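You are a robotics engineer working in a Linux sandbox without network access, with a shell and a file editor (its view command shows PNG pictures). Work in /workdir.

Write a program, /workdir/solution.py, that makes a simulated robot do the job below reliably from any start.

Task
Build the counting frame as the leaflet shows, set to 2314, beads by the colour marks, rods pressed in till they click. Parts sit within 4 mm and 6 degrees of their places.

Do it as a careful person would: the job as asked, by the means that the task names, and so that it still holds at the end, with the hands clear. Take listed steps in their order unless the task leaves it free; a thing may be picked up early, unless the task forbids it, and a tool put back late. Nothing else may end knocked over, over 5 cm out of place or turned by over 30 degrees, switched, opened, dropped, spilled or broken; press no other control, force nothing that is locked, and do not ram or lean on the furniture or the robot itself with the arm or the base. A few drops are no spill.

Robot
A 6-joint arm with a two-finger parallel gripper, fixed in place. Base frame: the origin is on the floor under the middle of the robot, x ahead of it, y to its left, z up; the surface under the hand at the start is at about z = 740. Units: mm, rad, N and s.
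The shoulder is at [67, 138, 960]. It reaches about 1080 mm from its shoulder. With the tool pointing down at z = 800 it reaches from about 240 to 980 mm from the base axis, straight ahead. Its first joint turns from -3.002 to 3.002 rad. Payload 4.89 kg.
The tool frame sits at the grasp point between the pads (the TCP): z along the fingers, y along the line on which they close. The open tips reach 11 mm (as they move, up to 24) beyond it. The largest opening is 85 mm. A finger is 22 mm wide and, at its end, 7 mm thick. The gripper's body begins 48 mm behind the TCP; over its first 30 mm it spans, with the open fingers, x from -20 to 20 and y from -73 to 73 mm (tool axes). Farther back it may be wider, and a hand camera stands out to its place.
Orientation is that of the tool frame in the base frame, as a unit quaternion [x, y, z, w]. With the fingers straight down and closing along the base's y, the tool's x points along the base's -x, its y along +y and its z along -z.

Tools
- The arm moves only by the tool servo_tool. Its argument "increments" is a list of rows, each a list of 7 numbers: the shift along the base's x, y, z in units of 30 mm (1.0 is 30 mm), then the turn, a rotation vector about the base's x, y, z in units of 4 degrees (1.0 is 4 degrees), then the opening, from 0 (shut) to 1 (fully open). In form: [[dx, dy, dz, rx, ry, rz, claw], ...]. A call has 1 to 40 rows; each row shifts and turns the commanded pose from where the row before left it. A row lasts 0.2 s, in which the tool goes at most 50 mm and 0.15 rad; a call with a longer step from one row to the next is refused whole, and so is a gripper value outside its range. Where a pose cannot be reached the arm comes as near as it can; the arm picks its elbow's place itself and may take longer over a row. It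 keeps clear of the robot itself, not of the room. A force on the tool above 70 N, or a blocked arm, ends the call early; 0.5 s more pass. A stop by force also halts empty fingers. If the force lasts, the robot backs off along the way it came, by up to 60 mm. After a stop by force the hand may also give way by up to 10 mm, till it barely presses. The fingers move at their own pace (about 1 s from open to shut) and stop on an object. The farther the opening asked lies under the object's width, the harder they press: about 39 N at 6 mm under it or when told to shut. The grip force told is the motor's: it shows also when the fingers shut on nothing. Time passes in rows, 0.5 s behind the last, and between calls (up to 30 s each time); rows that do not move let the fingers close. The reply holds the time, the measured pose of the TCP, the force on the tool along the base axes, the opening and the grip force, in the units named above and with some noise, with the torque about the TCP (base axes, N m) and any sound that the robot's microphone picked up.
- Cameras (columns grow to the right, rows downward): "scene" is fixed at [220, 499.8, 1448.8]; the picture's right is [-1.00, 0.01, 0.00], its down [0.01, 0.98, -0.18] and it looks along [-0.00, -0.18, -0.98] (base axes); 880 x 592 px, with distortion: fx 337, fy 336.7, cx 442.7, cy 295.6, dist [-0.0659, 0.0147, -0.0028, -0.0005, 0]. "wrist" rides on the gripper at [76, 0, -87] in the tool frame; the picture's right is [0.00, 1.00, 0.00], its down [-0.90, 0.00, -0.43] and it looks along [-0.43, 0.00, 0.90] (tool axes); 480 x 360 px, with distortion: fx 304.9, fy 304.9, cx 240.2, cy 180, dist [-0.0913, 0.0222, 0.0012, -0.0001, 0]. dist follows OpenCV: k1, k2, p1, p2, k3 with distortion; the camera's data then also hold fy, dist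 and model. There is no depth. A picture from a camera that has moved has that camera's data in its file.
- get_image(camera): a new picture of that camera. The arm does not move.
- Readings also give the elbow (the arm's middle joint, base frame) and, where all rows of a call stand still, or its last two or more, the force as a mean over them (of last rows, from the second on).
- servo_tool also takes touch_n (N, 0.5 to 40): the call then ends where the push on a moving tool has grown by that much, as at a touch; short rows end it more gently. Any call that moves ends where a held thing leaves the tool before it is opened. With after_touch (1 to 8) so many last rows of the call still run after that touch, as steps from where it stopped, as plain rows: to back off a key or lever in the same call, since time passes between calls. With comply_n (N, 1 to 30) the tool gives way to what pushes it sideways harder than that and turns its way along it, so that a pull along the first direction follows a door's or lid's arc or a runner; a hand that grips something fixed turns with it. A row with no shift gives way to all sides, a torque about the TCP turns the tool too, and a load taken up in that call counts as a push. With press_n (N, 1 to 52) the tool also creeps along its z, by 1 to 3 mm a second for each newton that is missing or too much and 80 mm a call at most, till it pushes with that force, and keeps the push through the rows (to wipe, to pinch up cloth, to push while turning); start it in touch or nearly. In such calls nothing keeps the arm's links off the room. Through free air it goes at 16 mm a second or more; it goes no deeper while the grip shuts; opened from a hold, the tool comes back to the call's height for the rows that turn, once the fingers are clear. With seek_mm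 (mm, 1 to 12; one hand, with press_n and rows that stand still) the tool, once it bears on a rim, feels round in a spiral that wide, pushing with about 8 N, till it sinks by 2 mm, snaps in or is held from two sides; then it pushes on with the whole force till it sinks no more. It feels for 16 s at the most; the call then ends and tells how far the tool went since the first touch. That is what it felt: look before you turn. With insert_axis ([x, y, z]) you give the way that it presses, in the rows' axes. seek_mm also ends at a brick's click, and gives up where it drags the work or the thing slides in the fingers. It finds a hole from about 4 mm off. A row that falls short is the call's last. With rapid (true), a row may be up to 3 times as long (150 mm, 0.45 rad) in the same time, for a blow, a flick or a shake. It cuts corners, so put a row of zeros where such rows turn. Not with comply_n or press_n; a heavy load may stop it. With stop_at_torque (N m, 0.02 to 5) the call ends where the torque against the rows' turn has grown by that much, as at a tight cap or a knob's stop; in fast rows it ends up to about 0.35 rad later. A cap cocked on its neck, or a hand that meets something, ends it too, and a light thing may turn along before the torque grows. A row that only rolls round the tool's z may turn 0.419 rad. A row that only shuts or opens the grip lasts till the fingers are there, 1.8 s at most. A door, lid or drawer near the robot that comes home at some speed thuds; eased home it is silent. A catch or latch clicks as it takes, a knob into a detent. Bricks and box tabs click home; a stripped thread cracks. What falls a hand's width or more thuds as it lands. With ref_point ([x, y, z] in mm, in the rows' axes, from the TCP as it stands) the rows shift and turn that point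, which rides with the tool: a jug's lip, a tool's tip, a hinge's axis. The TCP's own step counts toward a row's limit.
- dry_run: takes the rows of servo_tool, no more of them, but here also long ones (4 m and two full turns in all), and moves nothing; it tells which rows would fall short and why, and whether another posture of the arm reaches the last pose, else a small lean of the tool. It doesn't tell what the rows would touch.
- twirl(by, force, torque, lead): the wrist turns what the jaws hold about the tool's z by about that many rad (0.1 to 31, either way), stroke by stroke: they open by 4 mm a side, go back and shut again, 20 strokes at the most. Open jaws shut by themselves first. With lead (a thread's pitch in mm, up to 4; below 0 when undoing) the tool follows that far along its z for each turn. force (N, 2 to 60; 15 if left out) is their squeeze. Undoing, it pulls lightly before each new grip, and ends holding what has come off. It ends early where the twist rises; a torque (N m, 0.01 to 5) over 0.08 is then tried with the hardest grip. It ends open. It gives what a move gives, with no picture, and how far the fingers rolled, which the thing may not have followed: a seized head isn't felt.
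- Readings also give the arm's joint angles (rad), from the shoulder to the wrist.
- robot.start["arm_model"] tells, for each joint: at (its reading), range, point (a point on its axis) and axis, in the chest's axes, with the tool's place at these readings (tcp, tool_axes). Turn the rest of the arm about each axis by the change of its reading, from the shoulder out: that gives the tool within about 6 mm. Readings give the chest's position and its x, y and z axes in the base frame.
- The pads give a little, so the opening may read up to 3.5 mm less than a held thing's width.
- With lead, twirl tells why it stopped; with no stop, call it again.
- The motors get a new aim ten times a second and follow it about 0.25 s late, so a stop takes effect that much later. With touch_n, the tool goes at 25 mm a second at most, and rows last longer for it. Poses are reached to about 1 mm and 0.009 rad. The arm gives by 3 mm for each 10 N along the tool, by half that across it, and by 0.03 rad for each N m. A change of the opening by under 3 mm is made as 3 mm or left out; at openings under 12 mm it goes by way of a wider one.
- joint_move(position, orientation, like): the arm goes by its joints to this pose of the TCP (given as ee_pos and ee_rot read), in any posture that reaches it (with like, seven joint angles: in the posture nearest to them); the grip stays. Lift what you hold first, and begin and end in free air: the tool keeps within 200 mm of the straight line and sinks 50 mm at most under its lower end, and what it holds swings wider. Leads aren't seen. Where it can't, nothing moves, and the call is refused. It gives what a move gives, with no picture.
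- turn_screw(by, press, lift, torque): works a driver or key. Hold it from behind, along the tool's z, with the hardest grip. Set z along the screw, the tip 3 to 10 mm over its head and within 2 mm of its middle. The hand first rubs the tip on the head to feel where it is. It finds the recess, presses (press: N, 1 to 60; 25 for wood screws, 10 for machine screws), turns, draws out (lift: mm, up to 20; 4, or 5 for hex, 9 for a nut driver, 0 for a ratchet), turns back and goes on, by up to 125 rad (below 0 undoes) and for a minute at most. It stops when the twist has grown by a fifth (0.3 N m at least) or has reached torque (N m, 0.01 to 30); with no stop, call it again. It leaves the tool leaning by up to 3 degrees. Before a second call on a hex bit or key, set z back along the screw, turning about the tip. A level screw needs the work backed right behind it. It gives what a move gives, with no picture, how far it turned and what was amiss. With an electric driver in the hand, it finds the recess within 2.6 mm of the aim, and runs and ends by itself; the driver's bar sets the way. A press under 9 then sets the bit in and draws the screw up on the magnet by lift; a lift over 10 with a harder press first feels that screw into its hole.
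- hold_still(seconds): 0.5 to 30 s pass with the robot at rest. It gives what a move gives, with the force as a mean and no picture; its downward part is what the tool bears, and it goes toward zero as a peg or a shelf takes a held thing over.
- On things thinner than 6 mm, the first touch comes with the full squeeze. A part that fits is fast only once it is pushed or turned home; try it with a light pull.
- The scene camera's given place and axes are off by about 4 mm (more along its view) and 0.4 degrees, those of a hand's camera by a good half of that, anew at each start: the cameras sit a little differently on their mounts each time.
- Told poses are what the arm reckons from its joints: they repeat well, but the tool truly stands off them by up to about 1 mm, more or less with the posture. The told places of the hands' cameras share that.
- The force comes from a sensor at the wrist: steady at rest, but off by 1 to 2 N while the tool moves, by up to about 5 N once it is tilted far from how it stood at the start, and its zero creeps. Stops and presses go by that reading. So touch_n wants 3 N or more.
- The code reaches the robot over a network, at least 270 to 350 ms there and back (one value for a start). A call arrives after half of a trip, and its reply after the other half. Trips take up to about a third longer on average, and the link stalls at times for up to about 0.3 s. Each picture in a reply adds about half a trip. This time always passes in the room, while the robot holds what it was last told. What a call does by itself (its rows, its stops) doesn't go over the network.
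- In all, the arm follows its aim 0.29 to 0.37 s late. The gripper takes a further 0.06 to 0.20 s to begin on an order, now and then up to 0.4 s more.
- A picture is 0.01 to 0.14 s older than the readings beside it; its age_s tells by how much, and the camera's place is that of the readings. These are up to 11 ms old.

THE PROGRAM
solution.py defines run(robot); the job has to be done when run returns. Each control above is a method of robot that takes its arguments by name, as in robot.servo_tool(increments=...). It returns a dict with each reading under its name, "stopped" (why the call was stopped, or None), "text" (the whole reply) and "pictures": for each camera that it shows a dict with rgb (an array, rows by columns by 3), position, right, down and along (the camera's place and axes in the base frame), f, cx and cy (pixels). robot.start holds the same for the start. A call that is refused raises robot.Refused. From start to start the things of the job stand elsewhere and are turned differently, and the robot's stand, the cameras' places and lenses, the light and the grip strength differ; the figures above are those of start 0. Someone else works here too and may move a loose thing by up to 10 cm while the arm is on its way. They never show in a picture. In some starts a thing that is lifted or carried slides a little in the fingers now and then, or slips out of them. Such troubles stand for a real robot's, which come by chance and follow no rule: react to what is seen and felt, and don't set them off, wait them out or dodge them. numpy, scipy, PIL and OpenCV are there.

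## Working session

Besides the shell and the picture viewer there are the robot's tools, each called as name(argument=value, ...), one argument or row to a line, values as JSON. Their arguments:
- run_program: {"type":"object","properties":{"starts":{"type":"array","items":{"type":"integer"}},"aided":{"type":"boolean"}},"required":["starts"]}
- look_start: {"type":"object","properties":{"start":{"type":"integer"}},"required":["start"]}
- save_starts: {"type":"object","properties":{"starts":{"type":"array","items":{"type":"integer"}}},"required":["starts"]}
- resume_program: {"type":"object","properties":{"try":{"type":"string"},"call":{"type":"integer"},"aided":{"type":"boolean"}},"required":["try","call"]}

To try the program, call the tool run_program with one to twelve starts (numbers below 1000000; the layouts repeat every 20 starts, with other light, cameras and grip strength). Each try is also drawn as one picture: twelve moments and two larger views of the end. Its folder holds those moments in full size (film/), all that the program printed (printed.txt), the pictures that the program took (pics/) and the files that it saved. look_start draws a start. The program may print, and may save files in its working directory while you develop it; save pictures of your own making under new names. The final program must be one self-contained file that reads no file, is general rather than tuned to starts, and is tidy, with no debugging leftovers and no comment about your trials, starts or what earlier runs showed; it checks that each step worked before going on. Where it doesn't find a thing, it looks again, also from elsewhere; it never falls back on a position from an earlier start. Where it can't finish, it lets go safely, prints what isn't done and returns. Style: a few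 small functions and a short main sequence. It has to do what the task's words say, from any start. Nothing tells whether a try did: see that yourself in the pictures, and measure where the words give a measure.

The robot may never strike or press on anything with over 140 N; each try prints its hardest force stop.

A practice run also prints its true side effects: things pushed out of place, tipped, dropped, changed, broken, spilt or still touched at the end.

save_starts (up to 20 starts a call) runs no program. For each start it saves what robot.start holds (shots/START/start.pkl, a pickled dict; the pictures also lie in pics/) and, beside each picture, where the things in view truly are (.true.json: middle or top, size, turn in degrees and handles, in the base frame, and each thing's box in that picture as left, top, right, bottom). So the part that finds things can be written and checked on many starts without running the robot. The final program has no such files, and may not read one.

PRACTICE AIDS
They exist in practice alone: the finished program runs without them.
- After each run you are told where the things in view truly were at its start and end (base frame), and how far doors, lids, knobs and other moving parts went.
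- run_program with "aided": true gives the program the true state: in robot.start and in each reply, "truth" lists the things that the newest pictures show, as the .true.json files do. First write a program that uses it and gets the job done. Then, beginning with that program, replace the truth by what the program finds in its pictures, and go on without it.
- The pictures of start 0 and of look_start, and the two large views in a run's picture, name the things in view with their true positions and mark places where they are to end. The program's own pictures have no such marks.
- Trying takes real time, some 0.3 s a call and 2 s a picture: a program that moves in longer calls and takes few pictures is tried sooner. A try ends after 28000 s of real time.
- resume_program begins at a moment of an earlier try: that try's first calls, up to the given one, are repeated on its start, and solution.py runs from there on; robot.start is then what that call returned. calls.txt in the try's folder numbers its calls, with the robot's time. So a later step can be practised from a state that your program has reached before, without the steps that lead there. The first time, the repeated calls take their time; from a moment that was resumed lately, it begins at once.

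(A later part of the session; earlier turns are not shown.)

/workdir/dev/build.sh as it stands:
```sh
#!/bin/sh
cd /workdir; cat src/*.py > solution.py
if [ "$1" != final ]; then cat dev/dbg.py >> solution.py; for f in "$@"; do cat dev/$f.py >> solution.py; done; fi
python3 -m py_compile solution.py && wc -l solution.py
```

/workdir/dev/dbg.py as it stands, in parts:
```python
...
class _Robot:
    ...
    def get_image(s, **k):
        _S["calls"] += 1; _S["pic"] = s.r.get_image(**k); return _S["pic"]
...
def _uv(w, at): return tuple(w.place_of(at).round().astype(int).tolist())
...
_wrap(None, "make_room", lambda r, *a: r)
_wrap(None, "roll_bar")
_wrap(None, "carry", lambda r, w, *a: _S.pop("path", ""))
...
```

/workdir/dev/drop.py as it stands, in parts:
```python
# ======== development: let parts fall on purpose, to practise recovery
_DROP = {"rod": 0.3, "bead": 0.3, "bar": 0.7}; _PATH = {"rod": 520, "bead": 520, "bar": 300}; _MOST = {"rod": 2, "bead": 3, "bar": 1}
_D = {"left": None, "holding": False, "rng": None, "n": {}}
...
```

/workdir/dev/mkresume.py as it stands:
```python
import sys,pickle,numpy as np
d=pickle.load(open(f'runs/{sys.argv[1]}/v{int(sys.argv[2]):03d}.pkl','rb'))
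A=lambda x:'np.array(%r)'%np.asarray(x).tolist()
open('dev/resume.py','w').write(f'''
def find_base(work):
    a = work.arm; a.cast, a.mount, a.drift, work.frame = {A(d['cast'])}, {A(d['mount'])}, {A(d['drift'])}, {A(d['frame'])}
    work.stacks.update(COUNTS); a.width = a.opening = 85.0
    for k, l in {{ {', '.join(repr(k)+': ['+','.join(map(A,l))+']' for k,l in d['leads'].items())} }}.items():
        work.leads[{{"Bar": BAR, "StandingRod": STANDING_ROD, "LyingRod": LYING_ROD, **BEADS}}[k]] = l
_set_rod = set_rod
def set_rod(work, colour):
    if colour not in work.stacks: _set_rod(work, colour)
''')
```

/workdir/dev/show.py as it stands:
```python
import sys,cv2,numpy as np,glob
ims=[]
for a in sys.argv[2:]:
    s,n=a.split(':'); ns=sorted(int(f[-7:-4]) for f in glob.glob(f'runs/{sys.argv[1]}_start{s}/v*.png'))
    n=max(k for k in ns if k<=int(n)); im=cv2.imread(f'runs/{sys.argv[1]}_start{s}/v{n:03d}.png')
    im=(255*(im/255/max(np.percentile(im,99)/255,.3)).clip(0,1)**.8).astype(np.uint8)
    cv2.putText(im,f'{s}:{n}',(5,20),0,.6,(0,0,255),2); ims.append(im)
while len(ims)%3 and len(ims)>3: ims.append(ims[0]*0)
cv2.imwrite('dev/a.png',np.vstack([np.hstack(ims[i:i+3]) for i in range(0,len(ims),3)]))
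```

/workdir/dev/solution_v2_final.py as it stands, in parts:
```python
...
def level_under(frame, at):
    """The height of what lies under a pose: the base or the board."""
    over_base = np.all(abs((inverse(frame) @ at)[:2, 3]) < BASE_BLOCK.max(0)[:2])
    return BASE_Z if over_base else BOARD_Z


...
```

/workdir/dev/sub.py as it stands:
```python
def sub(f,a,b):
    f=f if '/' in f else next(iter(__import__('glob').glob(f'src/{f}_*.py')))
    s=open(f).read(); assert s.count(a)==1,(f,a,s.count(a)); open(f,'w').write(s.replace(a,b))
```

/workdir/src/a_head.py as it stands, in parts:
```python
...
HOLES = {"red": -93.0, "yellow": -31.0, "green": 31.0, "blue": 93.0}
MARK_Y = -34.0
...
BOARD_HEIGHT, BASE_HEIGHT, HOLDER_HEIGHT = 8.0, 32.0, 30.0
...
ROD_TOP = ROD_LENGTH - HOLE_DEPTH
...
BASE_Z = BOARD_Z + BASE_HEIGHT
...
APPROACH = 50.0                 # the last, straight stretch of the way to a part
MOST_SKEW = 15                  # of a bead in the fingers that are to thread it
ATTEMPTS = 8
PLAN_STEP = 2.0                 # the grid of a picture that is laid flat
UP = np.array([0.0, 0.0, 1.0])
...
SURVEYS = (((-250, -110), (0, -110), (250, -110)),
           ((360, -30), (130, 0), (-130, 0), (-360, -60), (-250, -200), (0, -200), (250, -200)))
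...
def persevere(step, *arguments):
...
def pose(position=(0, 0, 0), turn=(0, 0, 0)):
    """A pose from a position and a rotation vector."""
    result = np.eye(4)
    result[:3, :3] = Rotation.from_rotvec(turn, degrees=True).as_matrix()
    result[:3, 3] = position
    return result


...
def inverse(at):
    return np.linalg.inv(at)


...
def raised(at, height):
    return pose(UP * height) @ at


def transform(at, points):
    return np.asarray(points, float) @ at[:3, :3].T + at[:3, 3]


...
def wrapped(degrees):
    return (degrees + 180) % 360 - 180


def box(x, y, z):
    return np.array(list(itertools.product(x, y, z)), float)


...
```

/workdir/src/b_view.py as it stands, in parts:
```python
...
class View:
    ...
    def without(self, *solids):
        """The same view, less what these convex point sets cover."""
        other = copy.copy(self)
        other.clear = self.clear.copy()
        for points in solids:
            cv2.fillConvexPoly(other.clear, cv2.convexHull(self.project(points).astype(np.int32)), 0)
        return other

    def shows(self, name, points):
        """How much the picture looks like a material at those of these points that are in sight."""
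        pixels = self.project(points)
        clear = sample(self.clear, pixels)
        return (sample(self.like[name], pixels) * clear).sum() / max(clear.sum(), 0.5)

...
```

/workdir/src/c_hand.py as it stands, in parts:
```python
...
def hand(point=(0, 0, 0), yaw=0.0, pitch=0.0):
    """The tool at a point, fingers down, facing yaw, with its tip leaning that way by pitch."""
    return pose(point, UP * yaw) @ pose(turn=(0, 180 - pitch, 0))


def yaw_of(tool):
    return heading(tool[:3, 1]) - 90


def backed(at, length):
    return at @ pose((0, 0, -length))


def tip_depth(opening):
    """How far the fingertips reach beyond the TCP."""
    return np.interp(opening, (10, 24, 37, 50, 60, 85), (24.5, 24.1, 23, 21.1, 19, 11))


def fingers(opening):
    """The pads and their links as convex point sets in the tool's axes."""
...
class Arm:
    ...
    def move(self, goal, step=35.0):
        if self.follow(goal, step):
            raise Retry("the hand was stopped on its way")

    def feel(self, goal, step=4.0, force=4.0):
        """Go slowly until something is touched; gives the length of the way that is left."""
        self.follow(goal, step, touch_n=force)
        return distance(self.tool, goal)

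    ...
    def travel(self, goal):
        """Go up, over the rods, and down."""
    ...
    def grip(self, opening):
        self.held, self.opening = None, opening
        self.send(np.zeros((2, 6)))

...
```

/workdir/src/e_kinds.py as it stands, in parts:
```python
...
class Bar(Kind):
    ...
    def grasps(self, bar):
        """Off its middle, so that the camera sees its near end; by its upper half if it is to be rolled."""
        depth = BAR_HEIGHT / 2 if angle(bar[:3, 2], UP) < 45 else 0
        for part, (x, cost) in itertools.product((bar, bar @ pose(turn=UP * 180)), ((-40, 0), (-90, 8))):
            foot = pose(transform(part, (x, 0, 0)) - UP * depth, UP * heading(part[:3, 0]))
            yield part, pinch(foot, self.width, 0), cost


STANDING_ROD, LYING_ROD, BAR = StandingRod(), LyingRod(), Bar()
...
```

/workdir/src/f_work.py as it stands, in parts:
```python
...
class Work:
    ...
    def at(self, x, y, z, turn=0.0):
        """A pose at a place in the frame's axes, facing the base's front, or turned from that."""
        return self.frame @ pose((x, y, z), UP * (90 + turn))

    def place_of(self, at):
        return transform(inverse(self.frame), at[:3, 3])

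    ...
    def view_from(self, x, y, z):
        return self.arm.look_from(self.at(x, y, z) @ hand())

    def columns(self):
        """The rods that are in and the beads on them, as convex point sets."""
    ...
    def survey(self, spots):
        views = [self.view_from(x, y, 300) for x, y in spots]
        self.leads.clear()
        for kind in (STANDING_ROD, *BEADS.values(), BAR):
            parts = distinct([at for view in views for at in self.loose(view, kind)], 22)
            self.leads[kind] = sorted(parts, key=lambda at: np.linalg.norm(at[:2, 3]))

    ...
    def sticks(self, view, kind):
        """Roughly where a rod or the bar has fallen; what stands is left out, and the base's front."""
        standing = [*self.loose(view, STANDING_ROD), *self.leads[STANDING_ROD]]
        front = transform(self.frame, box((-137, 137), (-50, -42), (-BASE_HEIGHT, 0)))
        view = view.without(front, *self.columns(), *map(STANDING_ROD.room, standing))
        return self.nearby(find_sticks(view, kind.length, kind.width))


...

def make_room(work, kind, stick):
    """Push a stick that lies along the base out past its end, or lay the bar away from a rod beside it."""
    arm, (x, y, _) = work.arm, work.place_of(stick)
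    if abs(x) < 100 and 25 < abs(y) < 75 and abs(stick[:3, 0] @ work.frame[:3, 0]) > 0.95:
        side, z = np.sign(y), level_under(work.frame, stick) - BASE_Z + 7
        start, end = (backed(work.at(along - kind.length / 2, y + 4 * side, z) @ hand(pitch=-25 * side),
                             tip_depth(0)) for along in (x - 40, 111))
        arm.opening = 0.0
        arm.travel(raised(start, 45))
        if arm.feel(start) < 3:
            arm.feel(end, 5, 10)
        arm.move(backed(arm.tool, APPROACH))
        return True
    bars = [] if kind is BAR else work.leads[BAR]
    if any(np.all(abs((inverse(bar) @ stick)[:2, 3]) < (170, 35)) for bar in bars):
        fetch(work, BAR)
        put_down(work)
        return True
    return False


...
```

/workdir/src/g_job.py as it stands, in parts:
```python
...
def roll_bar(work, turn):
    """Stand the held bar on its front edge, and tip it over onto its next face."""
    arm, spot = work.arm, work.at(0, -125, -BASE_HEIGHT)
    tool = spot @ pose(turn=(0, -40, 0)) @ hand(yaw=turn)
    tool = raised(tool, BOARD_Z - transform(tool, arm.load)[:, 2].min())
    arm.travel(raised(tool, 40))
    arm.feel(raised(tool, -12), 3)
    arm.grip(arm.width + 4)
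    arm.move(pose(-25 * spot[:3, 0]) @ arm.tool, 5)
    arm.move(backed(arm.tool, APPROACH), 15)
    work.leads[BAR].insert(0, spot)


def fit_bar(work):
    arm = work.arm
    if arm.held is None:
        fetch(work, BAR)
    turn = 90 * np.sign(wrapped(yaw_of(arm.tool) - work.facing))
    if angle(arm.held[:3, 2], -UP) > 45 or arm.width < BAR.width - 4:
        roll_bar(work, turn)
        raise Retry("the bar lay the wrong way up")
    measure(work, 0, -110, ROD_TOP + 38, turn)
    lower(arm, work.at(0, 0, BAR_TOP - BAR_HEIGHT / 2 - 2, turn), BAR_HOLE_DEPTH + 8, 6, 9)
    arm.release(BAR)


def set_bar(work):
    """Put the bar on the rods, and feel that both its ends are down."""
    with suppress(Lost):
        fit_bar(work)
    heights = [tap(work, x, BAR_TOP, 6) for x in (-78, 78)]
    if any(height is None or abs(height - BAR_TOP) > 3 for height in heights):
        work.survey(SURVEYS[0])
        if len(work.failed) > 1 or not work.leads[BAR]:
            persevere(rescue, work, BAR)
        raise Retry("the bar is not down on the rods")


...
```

resume_program(
  try="018_start113",
  call=333,
  aided=true,
)

```text
start 113: the program ran to its end; ended at 1006 s after 192 calls; force stops 0; side effects: none; picture: runs/024_start113/film.png
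truly, at the start (base frame, mm): counting bead middle [877.0, 389.0, 757.0], turned -45.0 degrees; counting bead middle [379.0, 581.0, 757.0], turned 97.0 degrees; counting bead middle [898.0, 272.0, 757.0], turned -33.0 degrees; counting bead middle [459.0, 629.0, 757.0], turned -45.0 degrees; counting bead middle [732.0, 251.0, 757.0], turned -45.0 degrees; counting bead middle [967.0, 214.0, 749.0], turned 97.0 degrees; counting bead middle [508.0, 567.0, 757.0], turned -45.0 degrees; counting bead middle [839.0, 184.0, 757.0], turned -50.0 degrees; counting bead middle [458.0, 508.0, 757.0], turned -45.0 degrees; counting bead middle [806.0, 318.0, 757.0], turned -45.0 degrees; top bar middle [601.0, 389.0, 757.0], turned -42.0 degrees; wooden rod middle [522.0, 686.0, 821.0], turned -135.0 degrees; wooden rod middle [558.0, 723.0, 821.0], turned -135.0 degrees; wooden rod middle [558.0, 649.0, 821.0], turned -135.0 degrees; wooden rod middle [595.0, 686.0, 821.0], turned -135.0 degrees; room door lever middle [971.0, -209.0, 1021.0], turned to -0.0 degrees (shut 0.0, open 40.0)
truly, at the end (base frame, mm): counting bead middle [630.0, 551.0, 807.0], turned -125.0 degrees; counting bead middle [630.0, 549.0, 789.0], turned -8.0 degrees; counting bead middle [675.0, 506.0, 825.0], turned -117.0 degrees; counting bead middle [675.0, 507.0, 807.0], turned -135.0 degrees; counting bead middle [675.0, 507.0, 789.0], turned -120.0 degrees; counting bead middle [718.0, 463.0, 789.0], turned -174.0 degrees; counting bead middle [763.0, 420.0, 807.0], turned 46.0 degrees; counting bead middle [761.0, 418.0, 825.0], turned 39.0 degrees; counting bead middle [761.0, 419.0, 789.0], turned 46.0 degrees; counting bead middle [762.0, 420.0, 843.0], turned 44.0 degrees;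 top bar middle [650.0, 380.0, 760.0], turned -45.0 degrees; wooden rod middle [675.0, 506.0, 825.0], turned -135.0 degrees; wooden rod middle [762.0, 419.0, 825.0], turned -135.0 degrees; wooden rod middle [631.0, 550.0, 825.0], turned -135.0 degrees; wooden rod middle [718.0, 463.0, 825.0], turned -135.0 degrees; counting frame base middle [696.0, 485.0, 764.0], turned -45.0 degrees
truly, parts that move: room door lever turns from 0 (shut) to 40 (open) degrees: -0 at the start, -0 to -0 on the way, -0 at the end
18 from 0 (0, -135, -23) w 23.9 12 [58, 3, (15, 3)] left 12.7
39 from 90 (40, -108, -20) w 17.9 9 [45, 4, (20, 3)] left 13.2
60 from 180 (-39, -109, -23) w 23.9 9 [52, 3, (18, 3)] left 12.6
81 from 90 (39, -114, -20) w 17.9 9 [45, 4, (20, 3)] left 12.5
102 from 0 (-40, -113, -23) w 23.9 6 [42, 4, (20, 9)] left 13.1
123 from 0 (39, -107, -23) w 23.9 12 [55, 3, (15, 0)] left 12.6
144 from 90 (40, -110, -20) w 17.9 9 [45, 4, (20, 3)] left 12.5
165 from 180 (-39, -112, -23) w 23.9 7.5 [47, 3, (20, 6)] left 12.4
186 from 180 (-40, -95, -23) w 23.9 12 [62, 3, (10, 3)] left 13.4
end 90 (40, -106, -20)
calls 192 t 1006.3 events
```

```bash
cd /workdir && python3 - <<'E'
exec(open('dev/sub.py').read())
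sub('g','''    arm.grip(arm.width + 4)
    arm.move(pose(-25 * spot[:3, 0]) @ arm.tool, 5)
''','''    arm.grip(arm.width + 3)
    arm.move(pose(2 * UP - 15 * spot[:3, 0]) @ arm.tool, 3)
''')
sub('g','pose(turn=(0, -40, 0)) @ hand(yaw=turn)','pose(turn=(0, -57, 0)) @ hand(yaw=turn)')
sub('g',' or arm.width < BAR.width - 4:',':')
sub('e','< 45 else 0','< 45 else -2')
sub('e','by its upper half if it is to be rolled','by its very top if it is to be rolled')
E
cat > dev/dropbar.py <<'E'

import os
_RNG = np.random.default_rng(int.from_bytes(os.urandom(4), "big"))
def _where(work):
    s = work.arm.robot
    t = [t for t in s.get_image(camera="scene")["truth"] + s.get_image(camera="wrist")["truth"] if t["name"] == "top bar"]
    return [(_uv(work, pose(x["centre"])), round(wrapped(x["yaw"] - work.facing + 90)), x["tilt"]) for x in t[:1]]
_sb, _lower = set_bar, lower
class _Ready(Exception): pass
def _stop(*a): raise _Ready
def _trial(work, v):
    global lower
    lower = _stop; _S["ev"].clear(); c = _S["calls"]
    try: persevere(_sb, work); print("seated by itself"); return False
    except _Ready: pass
    except GiveUp as e: print("FAILED", e, _where(work), " ".join(_S["ev"])[:700]); return False
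    print("   in hand after", _S["calls"] - c, "calls", " ".join(_S["ev"])[:300])
    arm = work.arm; turn = 90 * np.sign(wrapped(yaw_of(arm.tool) - work.facing))
    arm.move(work.at(0, v, ROD_TOP + 38 - (v + 110) / 110 * 22, turn) @ inverse(arm.held))
    arm.grip(34); arm.move(raised(arm.tool, 90)); arm.grip(85); arm.grip(85)
    print(_S["calls"], f"drop at {v:.0f} ->", _where(work), end="")
    return True
def set_bar(work):
    global lower
    for v in _VS:
        if not _trial(work, v): break
    else: lower = _lower; _S["ev"].clear(); persevere(_sb, work)
_VS = _RNG.uniform(-100, -6, 8)
E
dev/build.sh resume dropbar
```

```text
1319 solution.py
```

resume_program(
  try="018_start113",
  call=333,
  aided=true,
)

```text
start 113: the program ran to its end; ended at 2045 s after 664 calls; force stops 0; side effects: cf rail was dropped, not set down; picture: runs/025_start113/film.png
truly, at the start (base frame, mm): counting bead middle [877.0, 389.0, 757.0], turned -45.0 degrees; counting bead middle [379.0, 581.0, 757.0], turned 97.0 degrees; counting bead middle [898.0, 272.0, 757.0], turned -33.0 degrees; counting bead middle [459.0, 629.0, 757.0], turned -45.0 degrees; counting bead middle [732.0, 251.0, 757.0], turned -45.0 degrees; counting bead middle [967.0, 214.0, 749.0], turned 97.0 degrees; counting bead middle [508.0, 567.0, 757.0], turned -45.0 degrees; counting bead middle [839.0, 184.0, 757.0], turned -50.0 degrees; counting bead middle [458.0, 508.0, 757.0], turned -45.0 degrees; counting bead middle [806.0, 318.0, 757.0], turned -45.0 degrees; top bar middle [601.0, 389.0, 757.0], turned -42.0 degrees; wooden rod middle [522.0, 686.0, 821.0], turned -135.0 degrees; wooden rod middle [558.0, 723.0, 821.0], turned -135.0 degrees; wooden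 rod middle [558.0, 649.0, 821.0], turned -135.0 degrees; wooden rod middle [595.0, 686.0, 821.0], turned -135.0 degrees; room door lever middle [971.0, -209.0, 1021.0], turned to -0.0 degrees (shut 0.0, open 40.0)
truly, at the end (base frame, mm): counting bead middle [632.0, 551.0, 807.0], turned -125.0 degrees; counting bead middle [630.0, 550.0, 789.0], turned -8.0 degrees; counting bead middle [674.0, 505.0, 825.0], turned -149.0 degrees; counting bead middle [674.0, 507.0, 807.0], turned -135.0 degrees; counting bead middle [675.0, 507.0, 789.0], turned -120.0 degrees; counting bead middle [719.0, 463.0, 789.0], turned -174.0 degrees; counting bead middle [763.0, 420.0, 807.0], turned 46.0 degrees; counting bead middle [762.0, 418.0, 825.0], turned 40.0 degrees; counting bead middle [761.0, 419.0, 789.0], turned 46.0 degrees; counting bead middle [763.0, 419.0, 843.0], turned 45.0 degrees; top bar middle [697.0, 485.0, 888.0], turned 135.0 degrees; wooden rod middle [762.0, 419.0, 825.0], turned -135.0 degrees; wooden rod middle [631.0, 550.0, 825.0], turned -135.0 degrees; wooden rod middle [718.0, 463.0, 825.0], turned -135.0 degrees; counting frame base middle [696.0, 485.0, 764.0], turned -45.0 degrees; craft board middle [668.0, 456.0, 744.0], turned -45.0 degrees
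truly, parts that move: room door lever turns from 0 (shut) to 40 (open) degrees: -0 at the start, -0 to -0 on the way, -0 at the end
   in hand after 12 calls 
17 drop at -27 -> [((2, -127, -21), 1, 90)]   in hand after 99 calls set_bar@40:bar lay the wrong way up SLIP@51 set_bar@70:bar is not down on the r set_bar@85:bar lay the wrong way up set_bar@103:bar lay the wrong way up
123 drop at -49 -> [((-4, -75, -21), 0, 90)]   in hand after 141 calls set_bar@156:bar is not down on the r rescueBar@193:part lay too close to an SLIP@210 rescueBar@210:part slipped out of the  SLIP@229 rescueBar@229:part slipped out of the  set_bar@251:bar is not down on the r
271 drop at -98 -> [((2, -97, -24), 179, 0)]   in hand after 12 calls 
290 drop at -13 -> [((2, -136, -24), -167, 0)]   in hand after 18 calls 
315 drop at -52 -> [((-6, -91, -24), 174, 180)]   in hand after 56 calls set_bar@338:bar lay the wrong way up set_bar@356:bar lay the wrong way up
378 drop at -79 -> [((-4, -79, -24), 180, 0)]   in hand after 93 calls set_bar@411:bar is not down on the r set_bar@458:bar is not down on the r
478 drop at -79 -> [((-2, -79, -24), 0, 0)]   in hand after 141 calls set_bar@506:bar is not down on the r SLIP@547 rescueBar@547:part slipped out of the  rescueBar@569:part slipped out of the  SLIP@584 rescueBar@584:part slipped out of the  set_bar@608:bar is not down on the r
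626 drop at -58 -> [((4, -124, -24), 178, 0)]calls 664 t 2044.9 events
```

```bash
cd /workdir && awk -F'[][ ]' '($2>=124 && $2<=252) || ($2>=379 && $2<=610)' runs/025_start113/log.txt | grep -v "settle\|fit \|touch_n\|tap\|feel \[2\]\|carry\|measure" | sed "s/'StandingRod.*'Bar'//; s/stopped.*row/row/" | cut -c1-150
```

```text
[131 902] survey [] {: [(-5, -74, -21)]}
[133 910] choose_grasp [] part (-4, -74, -20) tilt 90 yaw -90 held [-40.     0.    27.61] [90.    0.01 -0.01] crowd 28.9
[137 919] feel [5, 5] left 14.0 err [-0.06  0.38 14.04]
[138 921] fetch ['Bar'] RAISED Lost("something is in the fingers' way")
[156 954] survey [] {: [(-4, -74, -21)]}
[156 954] set_bar [] RAISED Retry('the bar is not down on the rods')
[158 962] choose_grasp [] part (-4, -74, -20) tilt 90 yaw 90 held [-40.     0.    27.42] [-90.   -0.2  -0.2] crowd 29.1
[162 971] feel [5, 5] left 13.8 err [ 0.21 -0.11 13.77]
[163 973] fetch ['Bar'] RAISED Lost("something is in the fingers' way")
[182 1011] survey [] {: [(-4, -74, -21)]}
[184 1020] sticks ['Bar'] [((-26, -74, -13), 90)]
[186 1026] sticks ['Bar'] [((-36, -73, -13), 90)]
[188 1028] sticks ['Bar'] [((-40, -74, -13), 90)]
[191 1038] feel [] left 0.4 err [0.23 0.01 0.31]
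[192 1046] feel [5, 10] left 1.7 err [ 1.52 -0.84  0.01]
[193 1048] make_room ['Bar'] True
[193 1048] rescue ['Bar'] RAISED Retry('the part lay too close to another')
[196 1053] sticks ['Bar'] []
[198 1058] sticks ['Bar'] [((124, -73, -13), 93)]
[200 1063] sticks ['Bar'] [((124, -70, -13), 93)]
[202 1065] sticks ['Bar'] [((129, -70, -13), 93)]
[202 1065] make_room ['Bar'] False
[202 1065] choose_grasp [38] part (129, -70, -28) tilt 0 yaw 93 held [-45.    0.   20.6] [ 0.  0. -0.] crowd -0.0
[205 1084] feel [] left 8.9 err [0.54 0.86 8.8 ]
[208 1089] take_stick ['Bar'] 17.9
[210 1094] put_down [] RAISED Lost('the part slipped out of the fingers')
[210 1094] rescue ['Bar'] RAISED Lost('the part slipped out of the fingers')
[212 1096] sticks ['Bar'] []
[214 1102] sticks ['Bar'] [((196, -122, -13), -9)]
[216 1106] sticks ['Bar'] [((195, -112, -13), -6)]
[218 1108] sticks ['Bar'] [((197, -107, -13), -6)]
[218 1108] choose_grasp [38] part (197, -107, -28) tilt 0 yaw -6 held [ 0.  -0.  20.6] [0. 0. 0.] crowd -0.0
[221 1122] feel [] left 8.9 err [0.48 0.13 8.9 ]
[224 1126] take_stick ['Bar'] 23.6
[229 1138] put_down [] RAISED Lost('the part slipped out of the fingers')
[229 1138] rescue ['Bar'] RAISED Lost('the part slipped out of the fingers')
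[232 1144] sticks ['Bar'] [((-41, -120, -13), 90)]
[234 1150] sticks ['Bar'] [((-46, -119, -13), 90)]
[236 1152] sticks ['Bar'] [((-57, -119, -13), 90)]
[236 1152] choose_grasp [38] part (-57, -119, -28) tilt 0 yaw 90 held [-0.   0.  20.6] [-0.  0. -0.] crowd -0.0
[239 1165] feel [] left 8.9 err [ 0.17 -0.37  8.9 ]
[242 1170] take_stick ['Bar'] 23.9
[248 1188] feel [3] left 7.1 err [0.68 0.06 7.11]
[251 1192] put_down [] (105, -121, 44)
[251 1192] rescue ['Bar'] 
[251 1192] set_bar [] RAISED Retry('the bar is not down on the rods')
[386 1440] survey [] {: [(-4, -79, -24)]}
[388 1447] choose_grasp [] part (-4, -79, -23) tilt 0 yaw 90 held [-40.    -0.    16.76] [ 0.    0.23 -0.  ] crowd 16.8
[392 1456] feel [5, 5] left 21.9 err [ 0.67  0.12 21.84]
[393 1458] fetch ['Bar'] RAISED Lost("something is in the fingers' way")
[411 1496] survey [] {: [(-4, -79, -24)]}
[411 1496] set_bar [] RAISED Retry('the bar is not down on the rods')
[413 1503] choose_grasp [] part (-3, -79, -23) tilt 0 yaw -90 held [-90.     0.    16.62] [ 0.    0.02 -0.  ] crowd 18.5
[417 1512] feel [5, 5] left 22.8 err [ 0.1  -0.14 22.77]
[418 1514] fetch ['Bar'] RAISED Lost("something is in the fingers' way")
[437 1547] survey [] {: [(-4, -79, -24)]}
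[439 1556] sticks ['Bar'] [((-25, -80, -13), 90)]
[441 1562] sticks ['Bar'] [((-35, -79, -13), 90)]
[443 1564] sticks ['Bar'] [((-45, -78, -13), 90)]
[443 1564] make_room ['Bar'] False
[443 1564] choose_grasp [38] part (-45, -78, -28) tilt 0 yaw 90 held [-45.   -4.   20.6] [-0.  0. -0.] crowd 15.7
[446 1577] feel [] left 8.8 err [-0.32 -0.12  8.8 ]
[449 1582] take_stick ['Bar'] 23.9
[455 1600] feel [3] left 7.3 err [0.6  0.62 7.23]
[458 1604] put_down [] (105, -106, 45)
[458 1604] rescue ['Bar'] 
[458 1604] set_bar [] RAISED Retry('the bar is not down on the rods')
[463 1612] choose_grasp [] part (108, -105, -23) tilt 0 yaw -90 held [-40.    0.   16.7] [-0.    0.14  0.  ] crowd -0.0
[467 1622] feel [5, 5] left 0.7 err [ 0.72 -0.06  0.04]
[469 1626] fetch ['Bar'] 23.9
[482 1644] choose_grasp [] part (-2, -79, -23) tilt 0 yaw 90 held [-40.     0.    16.71] [-0.    0.15  0.  ] crowd 18.2
[486 1653] feel [5, 5] left 22.1 err [-0.14  0.1  22.06]
[487 1654] fetch ['Bar'] RAISED Lost("something is in the fingers' way")
[506 1693] survey [] {: [(-3, -78, -24)]}
[506 1693] set_bar [] RAISED Retry('the bar is not down on the rods')
[508 1702] choose_grasp [] part (-2, -79, -23) tilt 0 yaw -89 held [-90.     0.    16.92] [-0.   0.2  0. ] crowd 16.3
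[512 1712] feel [5, 5] left 22.2 err [ 0.54  0.17 22.18]
[513 1714] fetch ['Bar'] RAISED Lost("something is in the fingers' way")
[530 1746] survey [] {: [(-3, -78, -24)]}
[532 1756] sticks ['Bar'] [((-25, -80, -13), 90)]
[534 1761] sticks ['Bar'] [((-30, -78, -13), 90)]
[536 1763] sticks ['Bar'] [((-40, -78, -13), 90)]
[536 1763] make_room ['Bar'] False
[536 1763] choose_grasp [38] part (-40, -78, -28) tilt 0 yaw 90 held [25.  -4.  20.6] [-0.  0. -0.] crowd 14.2
[539 1777] feel [] left 8.9 err [0.97 0.57 8.8 ]
[542 1782] take_stick ['Bar'] 23.9
[547 1795] put_down [] RAISED Lost('the part slipped out of the fingers')
[547 1795] rescue ['Bar'] RAISED Lost('the part slipped out of the fingers')
[550 1800] sticks ['Bar'] []
[552 1805] sticks ['Bar'] [((80, -121, -13), 90)]
[554 1810] sticks ['Bar'] [((69, -121, -13), 90)]
[556 1812] sticks ['Bar'] [((60, -122, -13), 90)]
[556 1812] choose_grasp [38] part (60, -122, -28) tilt 0 yaw 90 held [ 0.  -0.  20.6] [-0.  0. -0.] crowd -0.0
[559 1826] feel [] left 8.7 err [-0.02  0.44  8.7 ]
[562 1830] take_stick ['Bar'] 23.9
[568 1847] feel [3] left 23.5 err [-0.    0.42 23.55]
[569 1848] put_down [] RAISED Lost('the part slipped out of the fingers')
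[569 1848] rescue ['Bar'] RAISED Lost('the part slipped out of the fingers')
[572 1854] sticks ['Bar'] []
[574 1858] sticks ['Bar'] [((80, -121, -13), 90)]
[576 1863] sticks ['Bar'] [((70, -121, -13), 90)]
[578 1865] sticks ['Bar'] [((61, -120, -13), 90)]
[578 1865] choose_grasp [38] part (61, -120, -28) tilt 0 yaw 90 held [ 0.  -0.  20.6] [-0.  0. -0.] crowd -0.0
[581 1878] feel [] left 8.8 err [-0.44  1.12  8.7 ]
[584 1883] take_stick ['Bar'] RAISED Lost('the part slipped out of the fingers')
[584 1883] rescue ['Bar'] RAISED Lost('the part slipped out of the fingers')
[587 1889] sticks ['Bar'] []
[589 1893] sticks ['Bar'] [((81, -120, -13), 90)]
[591 1898] sticks ['Bar'] [((69, -118, -13), 90)]
[593 1900] sticks ['Bar'] [((60, -119, -13), 90)]
[593 1900] make_room ['Bar'] False
[593 1900] choose_grasp [38] part (60, -119, -28) tilt 0 yaw 90 held [25.   0.  20.6] [-0.  0. -0.] crowd -0.0
[596 1914] feel [] left 8.9 err [-0.34  0.36  8.9 ]
[599 1918] take_stick ['Bar'] 23.9
[605 1936] feel [3] left 7.4 err [0.41 0.48 7.35]
[608 1941] put_down [] (130, -121, 45)
[608 1941] rescue ['Bar'] 
[608 1941] set_bar [] RAISED Retry('the bar is not down on the rods')
```

```bash
cd /workdir && sed -i 's/^ATTEMPTS = 8/ATTEMPTS = 10/' src/a_head.py; grep -c "sticks \['Bar'\]" runs/01[345]_*/log.txt | grep -v ":0"; grep -l "Stopped" runs/015_*/printed.txt; sed -i 's/_VS = .*/_VS = _RNG.uniform(-48, -5, 8)/' dev/dropbar.py; python3 dev/mkresume.py 018_start110 $(grep "choose_grasp.*held \[-40" runs/018_start110/log.txt | head -1 | sed 's/\[\([0-9]*\).*/\1/'); dev/build.sh resume dropbar
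```

```text
runs/014_start3/log.txt:6
runs/014_start6/log.txt:3
runs/015_start1/log.txt:24
runs/015_start14/log.txt:3
runs/015_start2/log.txt:3
runs/015_start20/log.txt:3
runs/015_start1/printed.txt
runs/015_start10/printed.txt
runs/015_start19/printed.txt
1319 solution.py
```

resume_program(
  try="018_start110",
  call=331,
  aided=true,
)

```text
start 110: the program ran to its end; ended at 1098 s after 238 calls; force stops 0; side effects: none; picture: runs/026_start110/film.png
truly, at the start (base frame, mm): counting bead middle [771.0, 495.0, 757.0], turned -45.0 degrees; counting bead middle [250.0, 663.0, 757.0], turned -144.0 degrees; counting bead middle [807.0, 373.0, 757.0], turned 163.0 degrees; counting bead middle [354.0, 735.0, 757.0], turned -45.0 degrees; counting bead middle [626.0, 357.0, 757.0], turned -45.0 degrees; counting bead middle [868.0, 431.0, 757.0], turned 14.0 degrees; counting bead middle [402.0, 673.0, 757.0], turned -45.0 degrees; counting bead middle [754.0, 297.0, 754.0], turned -38.0 degrees; counting bead middle [352.0, 614.0, 757.0], turned -45.0 degrees; counting bead middle [700.0, 424.0, 757.0], turned -45.0 degrees; top bar middle [495.0, 495.0, 757.0], turned -42.0 degrees; wooden rod middle [416.0, 792.0, 821.0], turned -135.0 degrees; wooden rod middle [453.0, 829.0, 821.0], turned -135.0 degrees; wooden rod middle [453.0, 755.0, 821.0], turned -135.0 degrees; wooden rod middle [489.0, 792.0, 821.0], turned -135.0 degrees
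truly, at the end (base frame, mm): counting bead middle [525.0, 657.0, 807.0], turned -135.0 degrees; counting bead middle [525.0, 656.0, 789.0], turned 135.0 degrees; counting bead middle [569.0, 613.0, 825.0], turned 71.0 degrees; counting bead middle [568.0, 613.0, 807.0], turned -135.0 degrees; counting bead middle [568.0, 613.0, 789.0], turned -135.0 degrees; counting bead middle [613.0, 568.0, 789.0], turned 87.0 degrees; counting bead middle [656.0, 525.0, 807.0], turned 48.0 degrees; counting bead middle [656.0, 524.0, 825.0], turned 136.0 degrees; counting bead middle [657.0, 525.0, 789.0], turned 45.0 degrees; counting bead middle [657.0, 524.0, 843.0], turned 45.0 degrees; top bar middle [569.0, 563.0, 789.0], turned -45.0 degrees; wooden rod middle [569.0, 612.0, 825.0], turned -135.0 degrees; wooden rod middle [656.0, 525.0, 825.0], turned -135.0 degrees; wooden rod middle [525.0, 656.0, 825.0], turned -135.0 degrees; wooden rod middle [613.0, 569.0, 825.0], turned -135.0 degrees; counting frame base middle [591.0, 590.0, 764.0], turned -45.0 degrees
   in hand after 18 calls 
23 drop at -22 -> [((1, -96, -23), -4, 180)]   in hand after 54 calls set_bar@46:bar lay the wrong way up set_bar@64:bar lay the wrong way up
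84 drop at -35 -> [((5, -35, 9), 0, 0)]FAILED the part lay too close to another [((5, -35, 9), 0, 0)] rescueBar@135:fingers missed the part reach@146 rescueBar@146:part lay too close to an reach@156 reach@157 rescueBar@157:part lay too close to an reach@167 reach@168 rescueBar@168:part lay too close to an reach@178 reach@179 rescueBar@179:part lay too close to an reach@189 reach@190 rescueBar@190:part lay too close to an reach@201 rescueBar@201:part lay too close to an reach@211 reach@212 rescueBar@212:part lay too close to an reach@223 rescueBar@223:part lay too close to an reach@234 rescueBar@234:part lay too close to an set_bar@234:part lay too close to an
calls 238 t 1098.2 events rescueBar@135:fingers missed the part reach@146 rescueBar@146:part lay too close to an reach@156 reach@157 rescueBar@157:part lay too close to an reach@167 reach@168 rescueBar@168:part lay too close to an reach@178 reach@179 rescueBar@179:part lay too close to an reach@189 reach@190 rescueBar@190:part lay too close to an reach@201 rescueBar@201:part lay too close to an reach@211 reach@212 rescueBar@212:part lay too close to an reach@223 rescueBar@223:part lay too close to an reach@234 rescueBar@234:part lay too close to an set_bar@234:part lay too close to an
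```

```bash
cd /workdir && awk -F'[][ ]' '($2>=85 && $2<=147)' runs/026_start110/log.txt | grep "sticks\|survey\|choose\|make_room" | sed "s/'StandingRod.*'Bar'//" | cut -c1-150; ls runs/026_start110/v*.png | tr '\n' ' ' | sed 's/runs.026_start110.//g'; python3 dev/show.py 026 110:88 110:120 110:122 110:124 110:126 110:128
```

```text
[92 793] survey [] {: []}
[106 817] survey [] {: []}
[122 857] survey [] {: []}
[124 865] sticks ['Bar'] [((-5, -24, -12), 90)]
[126 870] sticks ['Bar'] [((-34, 39, -12), 90)]
[128 872] sticks ['Bar'] [((-40, 33, -12), 90)]
[128 872] choose_grasp [38] part (-40, 33, 5) tilt 0 yaw 90 held [25.   4.  20.6] [-0.  0. -0.] crowd 48.5
[138 898] sticks ['Bar'] [((-11, -24, -12), 90)]
[140 904] sticks ['Bar'] [((-31, 39, -12), 90)]
[142 906] sticks ['Bar'] [((-36, 33, -12), 90)]
[146 917] make_room ['Bar'] True
v002.png v004.png v006.png v008.png v011.png v018.png v027.png v029.png v031.png v033.png v036.png v049.png v051.png v054.png v067.png v069.png v072.png v079.png v088.png v090.png v092.png v094.png v096.png v098.png v100.png v102.png v104.png v106.png v118.png v120.png v122.png v124.png v126.png v128.png v138.png v140.png v142.png v149.png v151.png v153.png v160.png v162.png v164.png v171.png v173.png v175.png v182.png v184.png v186.png v193.png v195.png v197.png v204.png v206.png v208.png v215.png v217.png v219.png v226.png v228.png v230.png 
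```

View /workdir/dev/a.png

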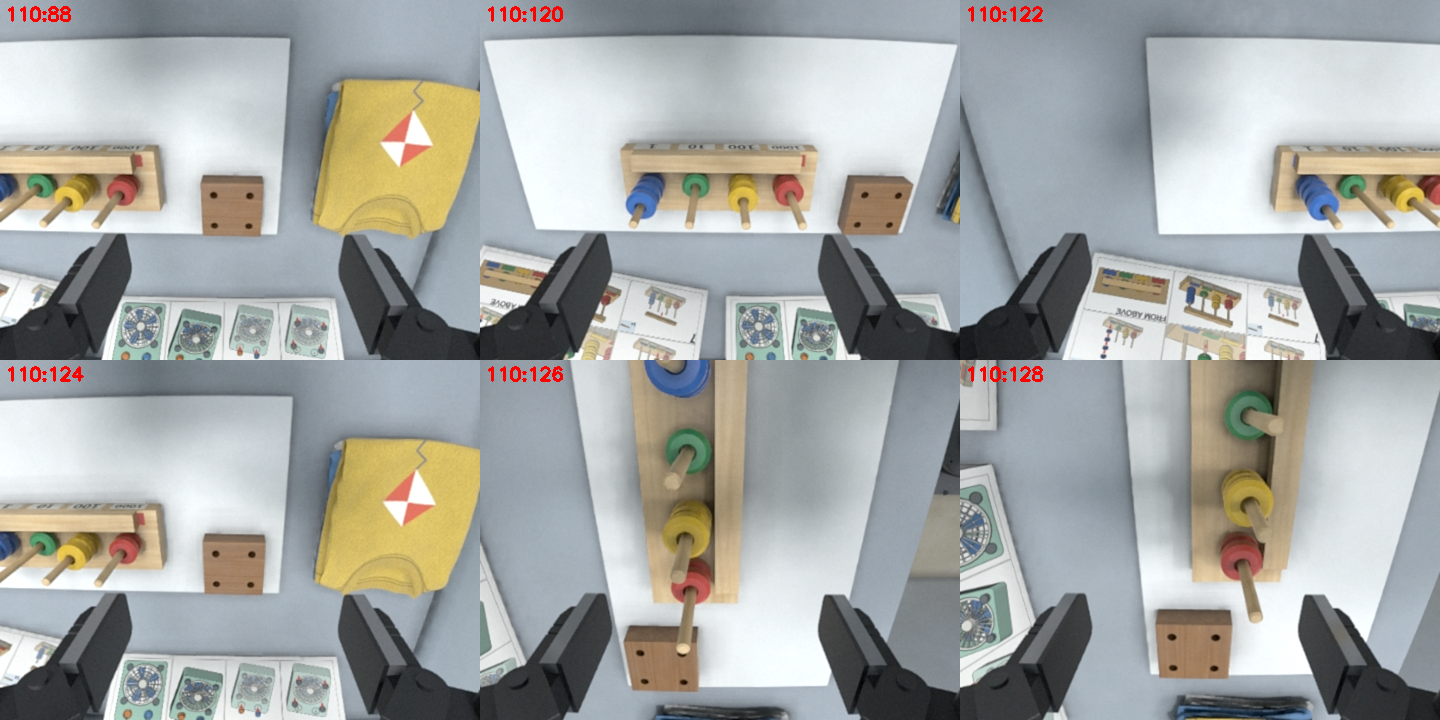

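```bash
cd /workdir && python3 - <<'E'
exec(open('dev/sub.py').read())
s=open('src/f_work.py').read()
i=s.index('def make_room'); j=s.index('    bars = [] if kind is BAR')
s=s[:i]+'''def push_along(work, kind, stick):
    """Push a stick that lies along the base, or on it, out past its end with shut fingers."""
    arm, (x, y, _) = work.arm, work.place_of(stick)
    side, z = np.sign(y), level_under(work.frame, stick) - BASE_Z + 7
    start, end = (backed(work.at(along, y + 4 * side, z) @ hand(pitch=-25 * side), tip_depth(0))
                  for along in (x - kind.length / 2 - 40, 150 if kind is BAR else 46))
    arm.opening = 0.0
    arm.travel(raised(start, 45))
    if arm.feel(start) < 3:
        arm.feel(end, 5, 10)
    arm.move(backed(arm.tool, APPROACH))


def make_room(work, kind, stick):
    """Get a stick away from the base, or the bar away from a rod beside it; tells whether one was."""
    x, y, _ = work.place_of(stick)
    if abs(x) < 100 and 25 < abs(y) < 75 and abs(stick[:3, 0] @ work.frame[:3, 0]) > 0.95:
        push_along(work, kind, stick)
        return True
'''+s[j:]
open('src/f_work.py','w').write(s)
sub('f','''        """Roughly where a rod or the bar has fallen; what stands is left out, and the base's front."""
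''','''        """Roughly where a rod or the bar has fallen; what might be taken for one is left out."""
''')
sub('f','''        front = transform(self.frame, box((-137, 137), (-50, -42), (-BASE_HEIGHT, 0)))
        view = view.without(front, *self.columns(), *map(STANDING_ROD.room, standing))
''','''        base = transform(self.frame, box((-137, 137), (-50, 49 if kind is BAR else -42), (-BASE_HEIGHT, 0)))
        view = view.without(base, *self.columns(), *map(STANDING_ROD.room, standing))
''')
sub('g','''        work.survey(SURVEYS[0])
        if len(work.failed) > 1 or not work.leads[BAR]:
            persevere(rescue, work, BAR)
''','''        recover_bar(work)
''')
sub('g','''def set_bar(work):
''','''def recover_bar(work):
    """See to it that the bar lies where it can be taken."""
    marks = transform(work.frame, box(HOLES.values(), (MARK_Y,), (0,)))
    if work.view_from(0, -20, 200).shows("wood", marks) > 0.4:
        push_along(work, BAR, work.at(0, MARK_Y, 0))
    work.survey(SURVEYS[0])
    if len(work.failed) > 1 or not work.leads[BAR]:
        persevere(rescue, work, BAR)


def set_bar(work):
''')
E
sed -i 's/^_wrap(None, "roll_bar")/_wrap(None, "roll_bar"); _wrap(None, "push_along")/' dev/dbg.py; sed -i 's/_VS = .*/_VS = [-35, -33, -37, -34, -36, -10, -30, -64]/' dev/dropbar.py;  dev/build.sh resume dropbar
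```

```text
1333 solution.py
```

resume_program(
  try="018_start110",
  call=331,
  aided=true,
)

```text
start 110: the program ran to its end; ended at 1846 s after 592 calls; force stops 0; side effects: cf rail was dropped, not set down; picture: runs/027_start110/film.png
truly, at the start (base frame, mm): counting bead middle [771.0, 495.0, 757.0], turned -45.0 degrees; counting bead middle [250.0, 663.0, 757.0], turned -144.0 degrees; counting bead middle [807.0, 373.0, 757.0], turned 163.0 degrees; counting bead middle [354.0, 735.0, 757.0], turned -45.0 degrees; counting bead middle [626.0, 357.0, 757.0], turned -45.0 degrees; counting bead middle [868.0, 431.0, 757.0], turned 14.0 degrees; counting bead middle [402.0, 673.0, 757.0], turned -45.0 degrees; counting bead middle [754.0, 297.0, 754.0], turned -38.0 degrees; counting bead middle [352.0, 614.0, 757.0], turned -45.0 degrees; counting bead middle [700.0, 424.0, 757.0], turned -45.0 degrees; top bar middle [495.0, 495.0, 757.0], turned -42.0 degrees; wooden rod middle [416.0, 792.0, 821.0], turned -135.0 degrees; wooden rod middle [453.0, 829.0, 821.0], turned -135.0 degrees; wooden rod middle [453.0, 755.0, 821.0], turned -135.0 degrees; wooden rod middle [489.0, 792.0, 821.0], turned -135.0 degrees
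truly, at the end (base frame, mm): counting bead middle [524.0, 657.0, 807.0], turned -135.0 degrees; counting bead middle [525.0, 656.0, 789.0], turned 135.0 degrees; counting bead middle [570.0, 613.0, 825.0], turned 69.0 degrees; counting bead middle [569.0, 613.0, 807.0], turned -135.0 degrees; counting bead middle [568.0, 613.0, 789.0], turned -135.0 degrees; counting bead middle [613.0, 568.0, 789.0], turned 87.0 degrees; counting bead middle [657.0, 525.0, 807.0], turned 51.0 degrees; counting bead middle [657.0, 524.0, 825.0], turned 138.0 degrees; counting bead middle [658.0, 525.0, 789.0], turned 48.0 degrees; counting bead middle [657.0, 525.0, 843.0], turned 49.0 degrees; top bar middle [591.0, 591.0, 888.0], turned -45.0 degrees; wooden rod middle [569.0, 612.0, 825.0], turned -135.0 degrees; wooden rod middle [657.0, 525.0, 825.0], turned -135.0 degrees; wooden rod middle [525.0, 656.0, 825.0], turned -135.0 degrees; wooden rod middle [613.0, 568.0, 825.0], turned -135.0 degrees; counting frame base middle [591.0, 590.0, 764.0], turned -45.0 degrees
truly, parts that move: room door lever turns from 0 (shut) to 40 (open) degrees: -0 at the start, -0 to -0 on the way, -0 at the end
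   in hand after 18 calls 
23 drop at -35 -> [((-3, -35, 9), 1, 0)]   in hand after 60 calls set_bar@74:bar is not down on the r
90 drop at -33 -> [((4, -33, 9), 0, 0)]   in hand after 59 calls set_bar@140:bar is not down on the r
156 drop at -37 -> [((5, -38, 9), 0, 0)]   in hand after 58 calls set_bar@205:bar is not down on the r
221 drop at -34 -> [((4, -35, 9), 0, 0)]   in hand after 62 calls set_bar@272:bar is not down on the r
290 drop at -36 -> [((5, -35, 9), 0, 0)]   in hand after 59 calls set_bar@340:bar is not down on the r
356 drop at -10 -> [((1, -85, -23), -7, 0)]   in hand after 18 calls 
381 drop at -30 -> [((9, -220, -31), 5, 180)]   in hand after 72 calls set_bar@404:bar lay the wrong way up set_bar@422:bar lay the wrong way up set_bar@440:bar lay the wrong way up
460 drop at -64 -> [((-3, -70, -23), 2, 0)]calls 592 t 1845.9 events set_bar@494:bar is not down on the r rescueBar@533:part lay too close to an set_bar@557:bar is not down on the r
```

```bash
cd /workdir && sed -i 's/_VS = .*/_VS = [-35, -35]/' dev/dropbar.py;  dev/build.sh resume dropbar
```

```text
1333 solution.py
```

resume_program(
  try="018_start110",
  call=331,
  aided=true,
)

```text
start 110: the program ran to its end; ended at 975 s after 178 calls; force stops 0; side effects: none; picture: runs/028_start110/film.png
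truly, at the start (base frame, mm): counting bead middle [771.0, 495.0, 757.0], turned -45.0 degrees; counting bead middle [250.0, 663.0, 757.0], turned -144.0 degrees; counting bead middle [807.0, 373.0, 757.0], turned 163.0 degrees; counting bead middle [354.0, 735.0, 757.0], turned -45.0 degrees; counting bead middle [626.0, 357.0, 757.0], turned -45.0 degrees; counting bead middle [868.0, 431.0, 757.0], turned 14.0 degrees; counting bead middle [402.0, 673.0, 757.0], turned -45.0 degrees; counting bead middle [754.0, 297.0, 754.0], turned -38.0 degrees; counting bead middle [352.0, 614.0, 757.0], turned -45.0 degrees; counting bead middle [700.0, 424.0, 757.0], turned -45.0 degrees; top bar middle [495.0, 495.0, 757.0], turned -42.0 degrees; wooden rod middle [416.0, 792.0, 821.0], turned -135.0 degrees; wooden rod middle [453.0, 829.0, 821.0], turned -135.0 degrees; wooden rod middle [453.0, 755.0, 821.0], turned -135.0 degrees; wooden rod middle [489.0, 792.0, 821.0], turned -135.0 degrees
truly, at the end (base frame, mm): counting bead middle [524.0, 657.0, 807.0], turned -135.0 degrees; counting bead middle [525.0, 656.0, 789.0], turned 135.0 degrees; counting bead middle [570.0, 612.0, 825.0], turned 70.0 degrees; counting bead middle [568.0, 613.0, 807.0], turned -135.0 degrees; counting bead middle [568.0, 613.0, 789.0], turned -135.0 degrees; counting bead middle [613.0, 568.0, 789.0], turned 87.0 degrees; counting bead middle [656.0, 525.0, 807.0], turned 49.0 degrees; counting bead middle [657.0, 524.0, 825.0], turned 136.0 degrees; counting bead middle [657.0, 525.0, 789.0], turned 46.0 degrees; counting bead middle [657.0, 525.0, 843.0], turned 45.0 degrees; top bar middle [592.0, 590.0, 888.0], turned -45.0 degrees; wooden rod middle [569.0, 612.0, 825.0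], turned -135.0 degrees; wooden rod middle [656.0, 525.0, 825.0], turned -135.0 degrees; wooden rod middle [525.0, 656.0, 825.0], turned -135.0 degrees; wooden rod middle [613.0, 569.0, 825.0], turned -135.0 degrees; counting frame base middle [591.0, 590.0, 764.0], turned -45.0 degrees
truly, parts that move: room door lever turns from 0 (shut) to 40 (open) degrees: -0 at the start, -0 to -0 on the way, -0 at the end
   in hand after 18 calls 
23 drop at -35 -> [((-4, -36, 9), 0, 0)]   in hand after 58 calls set_bar@70:bar is not down on the r
88 drop at -35 -> [((5, -35, 9), 0, 0)]calls 178 t 974.9 events set_bar@137:bar is not down on the r
```

```bash
cd /workdir && sed -i 's/_DROP = {"rod": 0.3, "bead": 0.3, "bar": 0.7}/_DROP = {"rod": 0.35, "bead": 0.35, "bar": 0.3}/' dev/drop.py && dev/build.sh drop
```

```text
1322 solution.py
```

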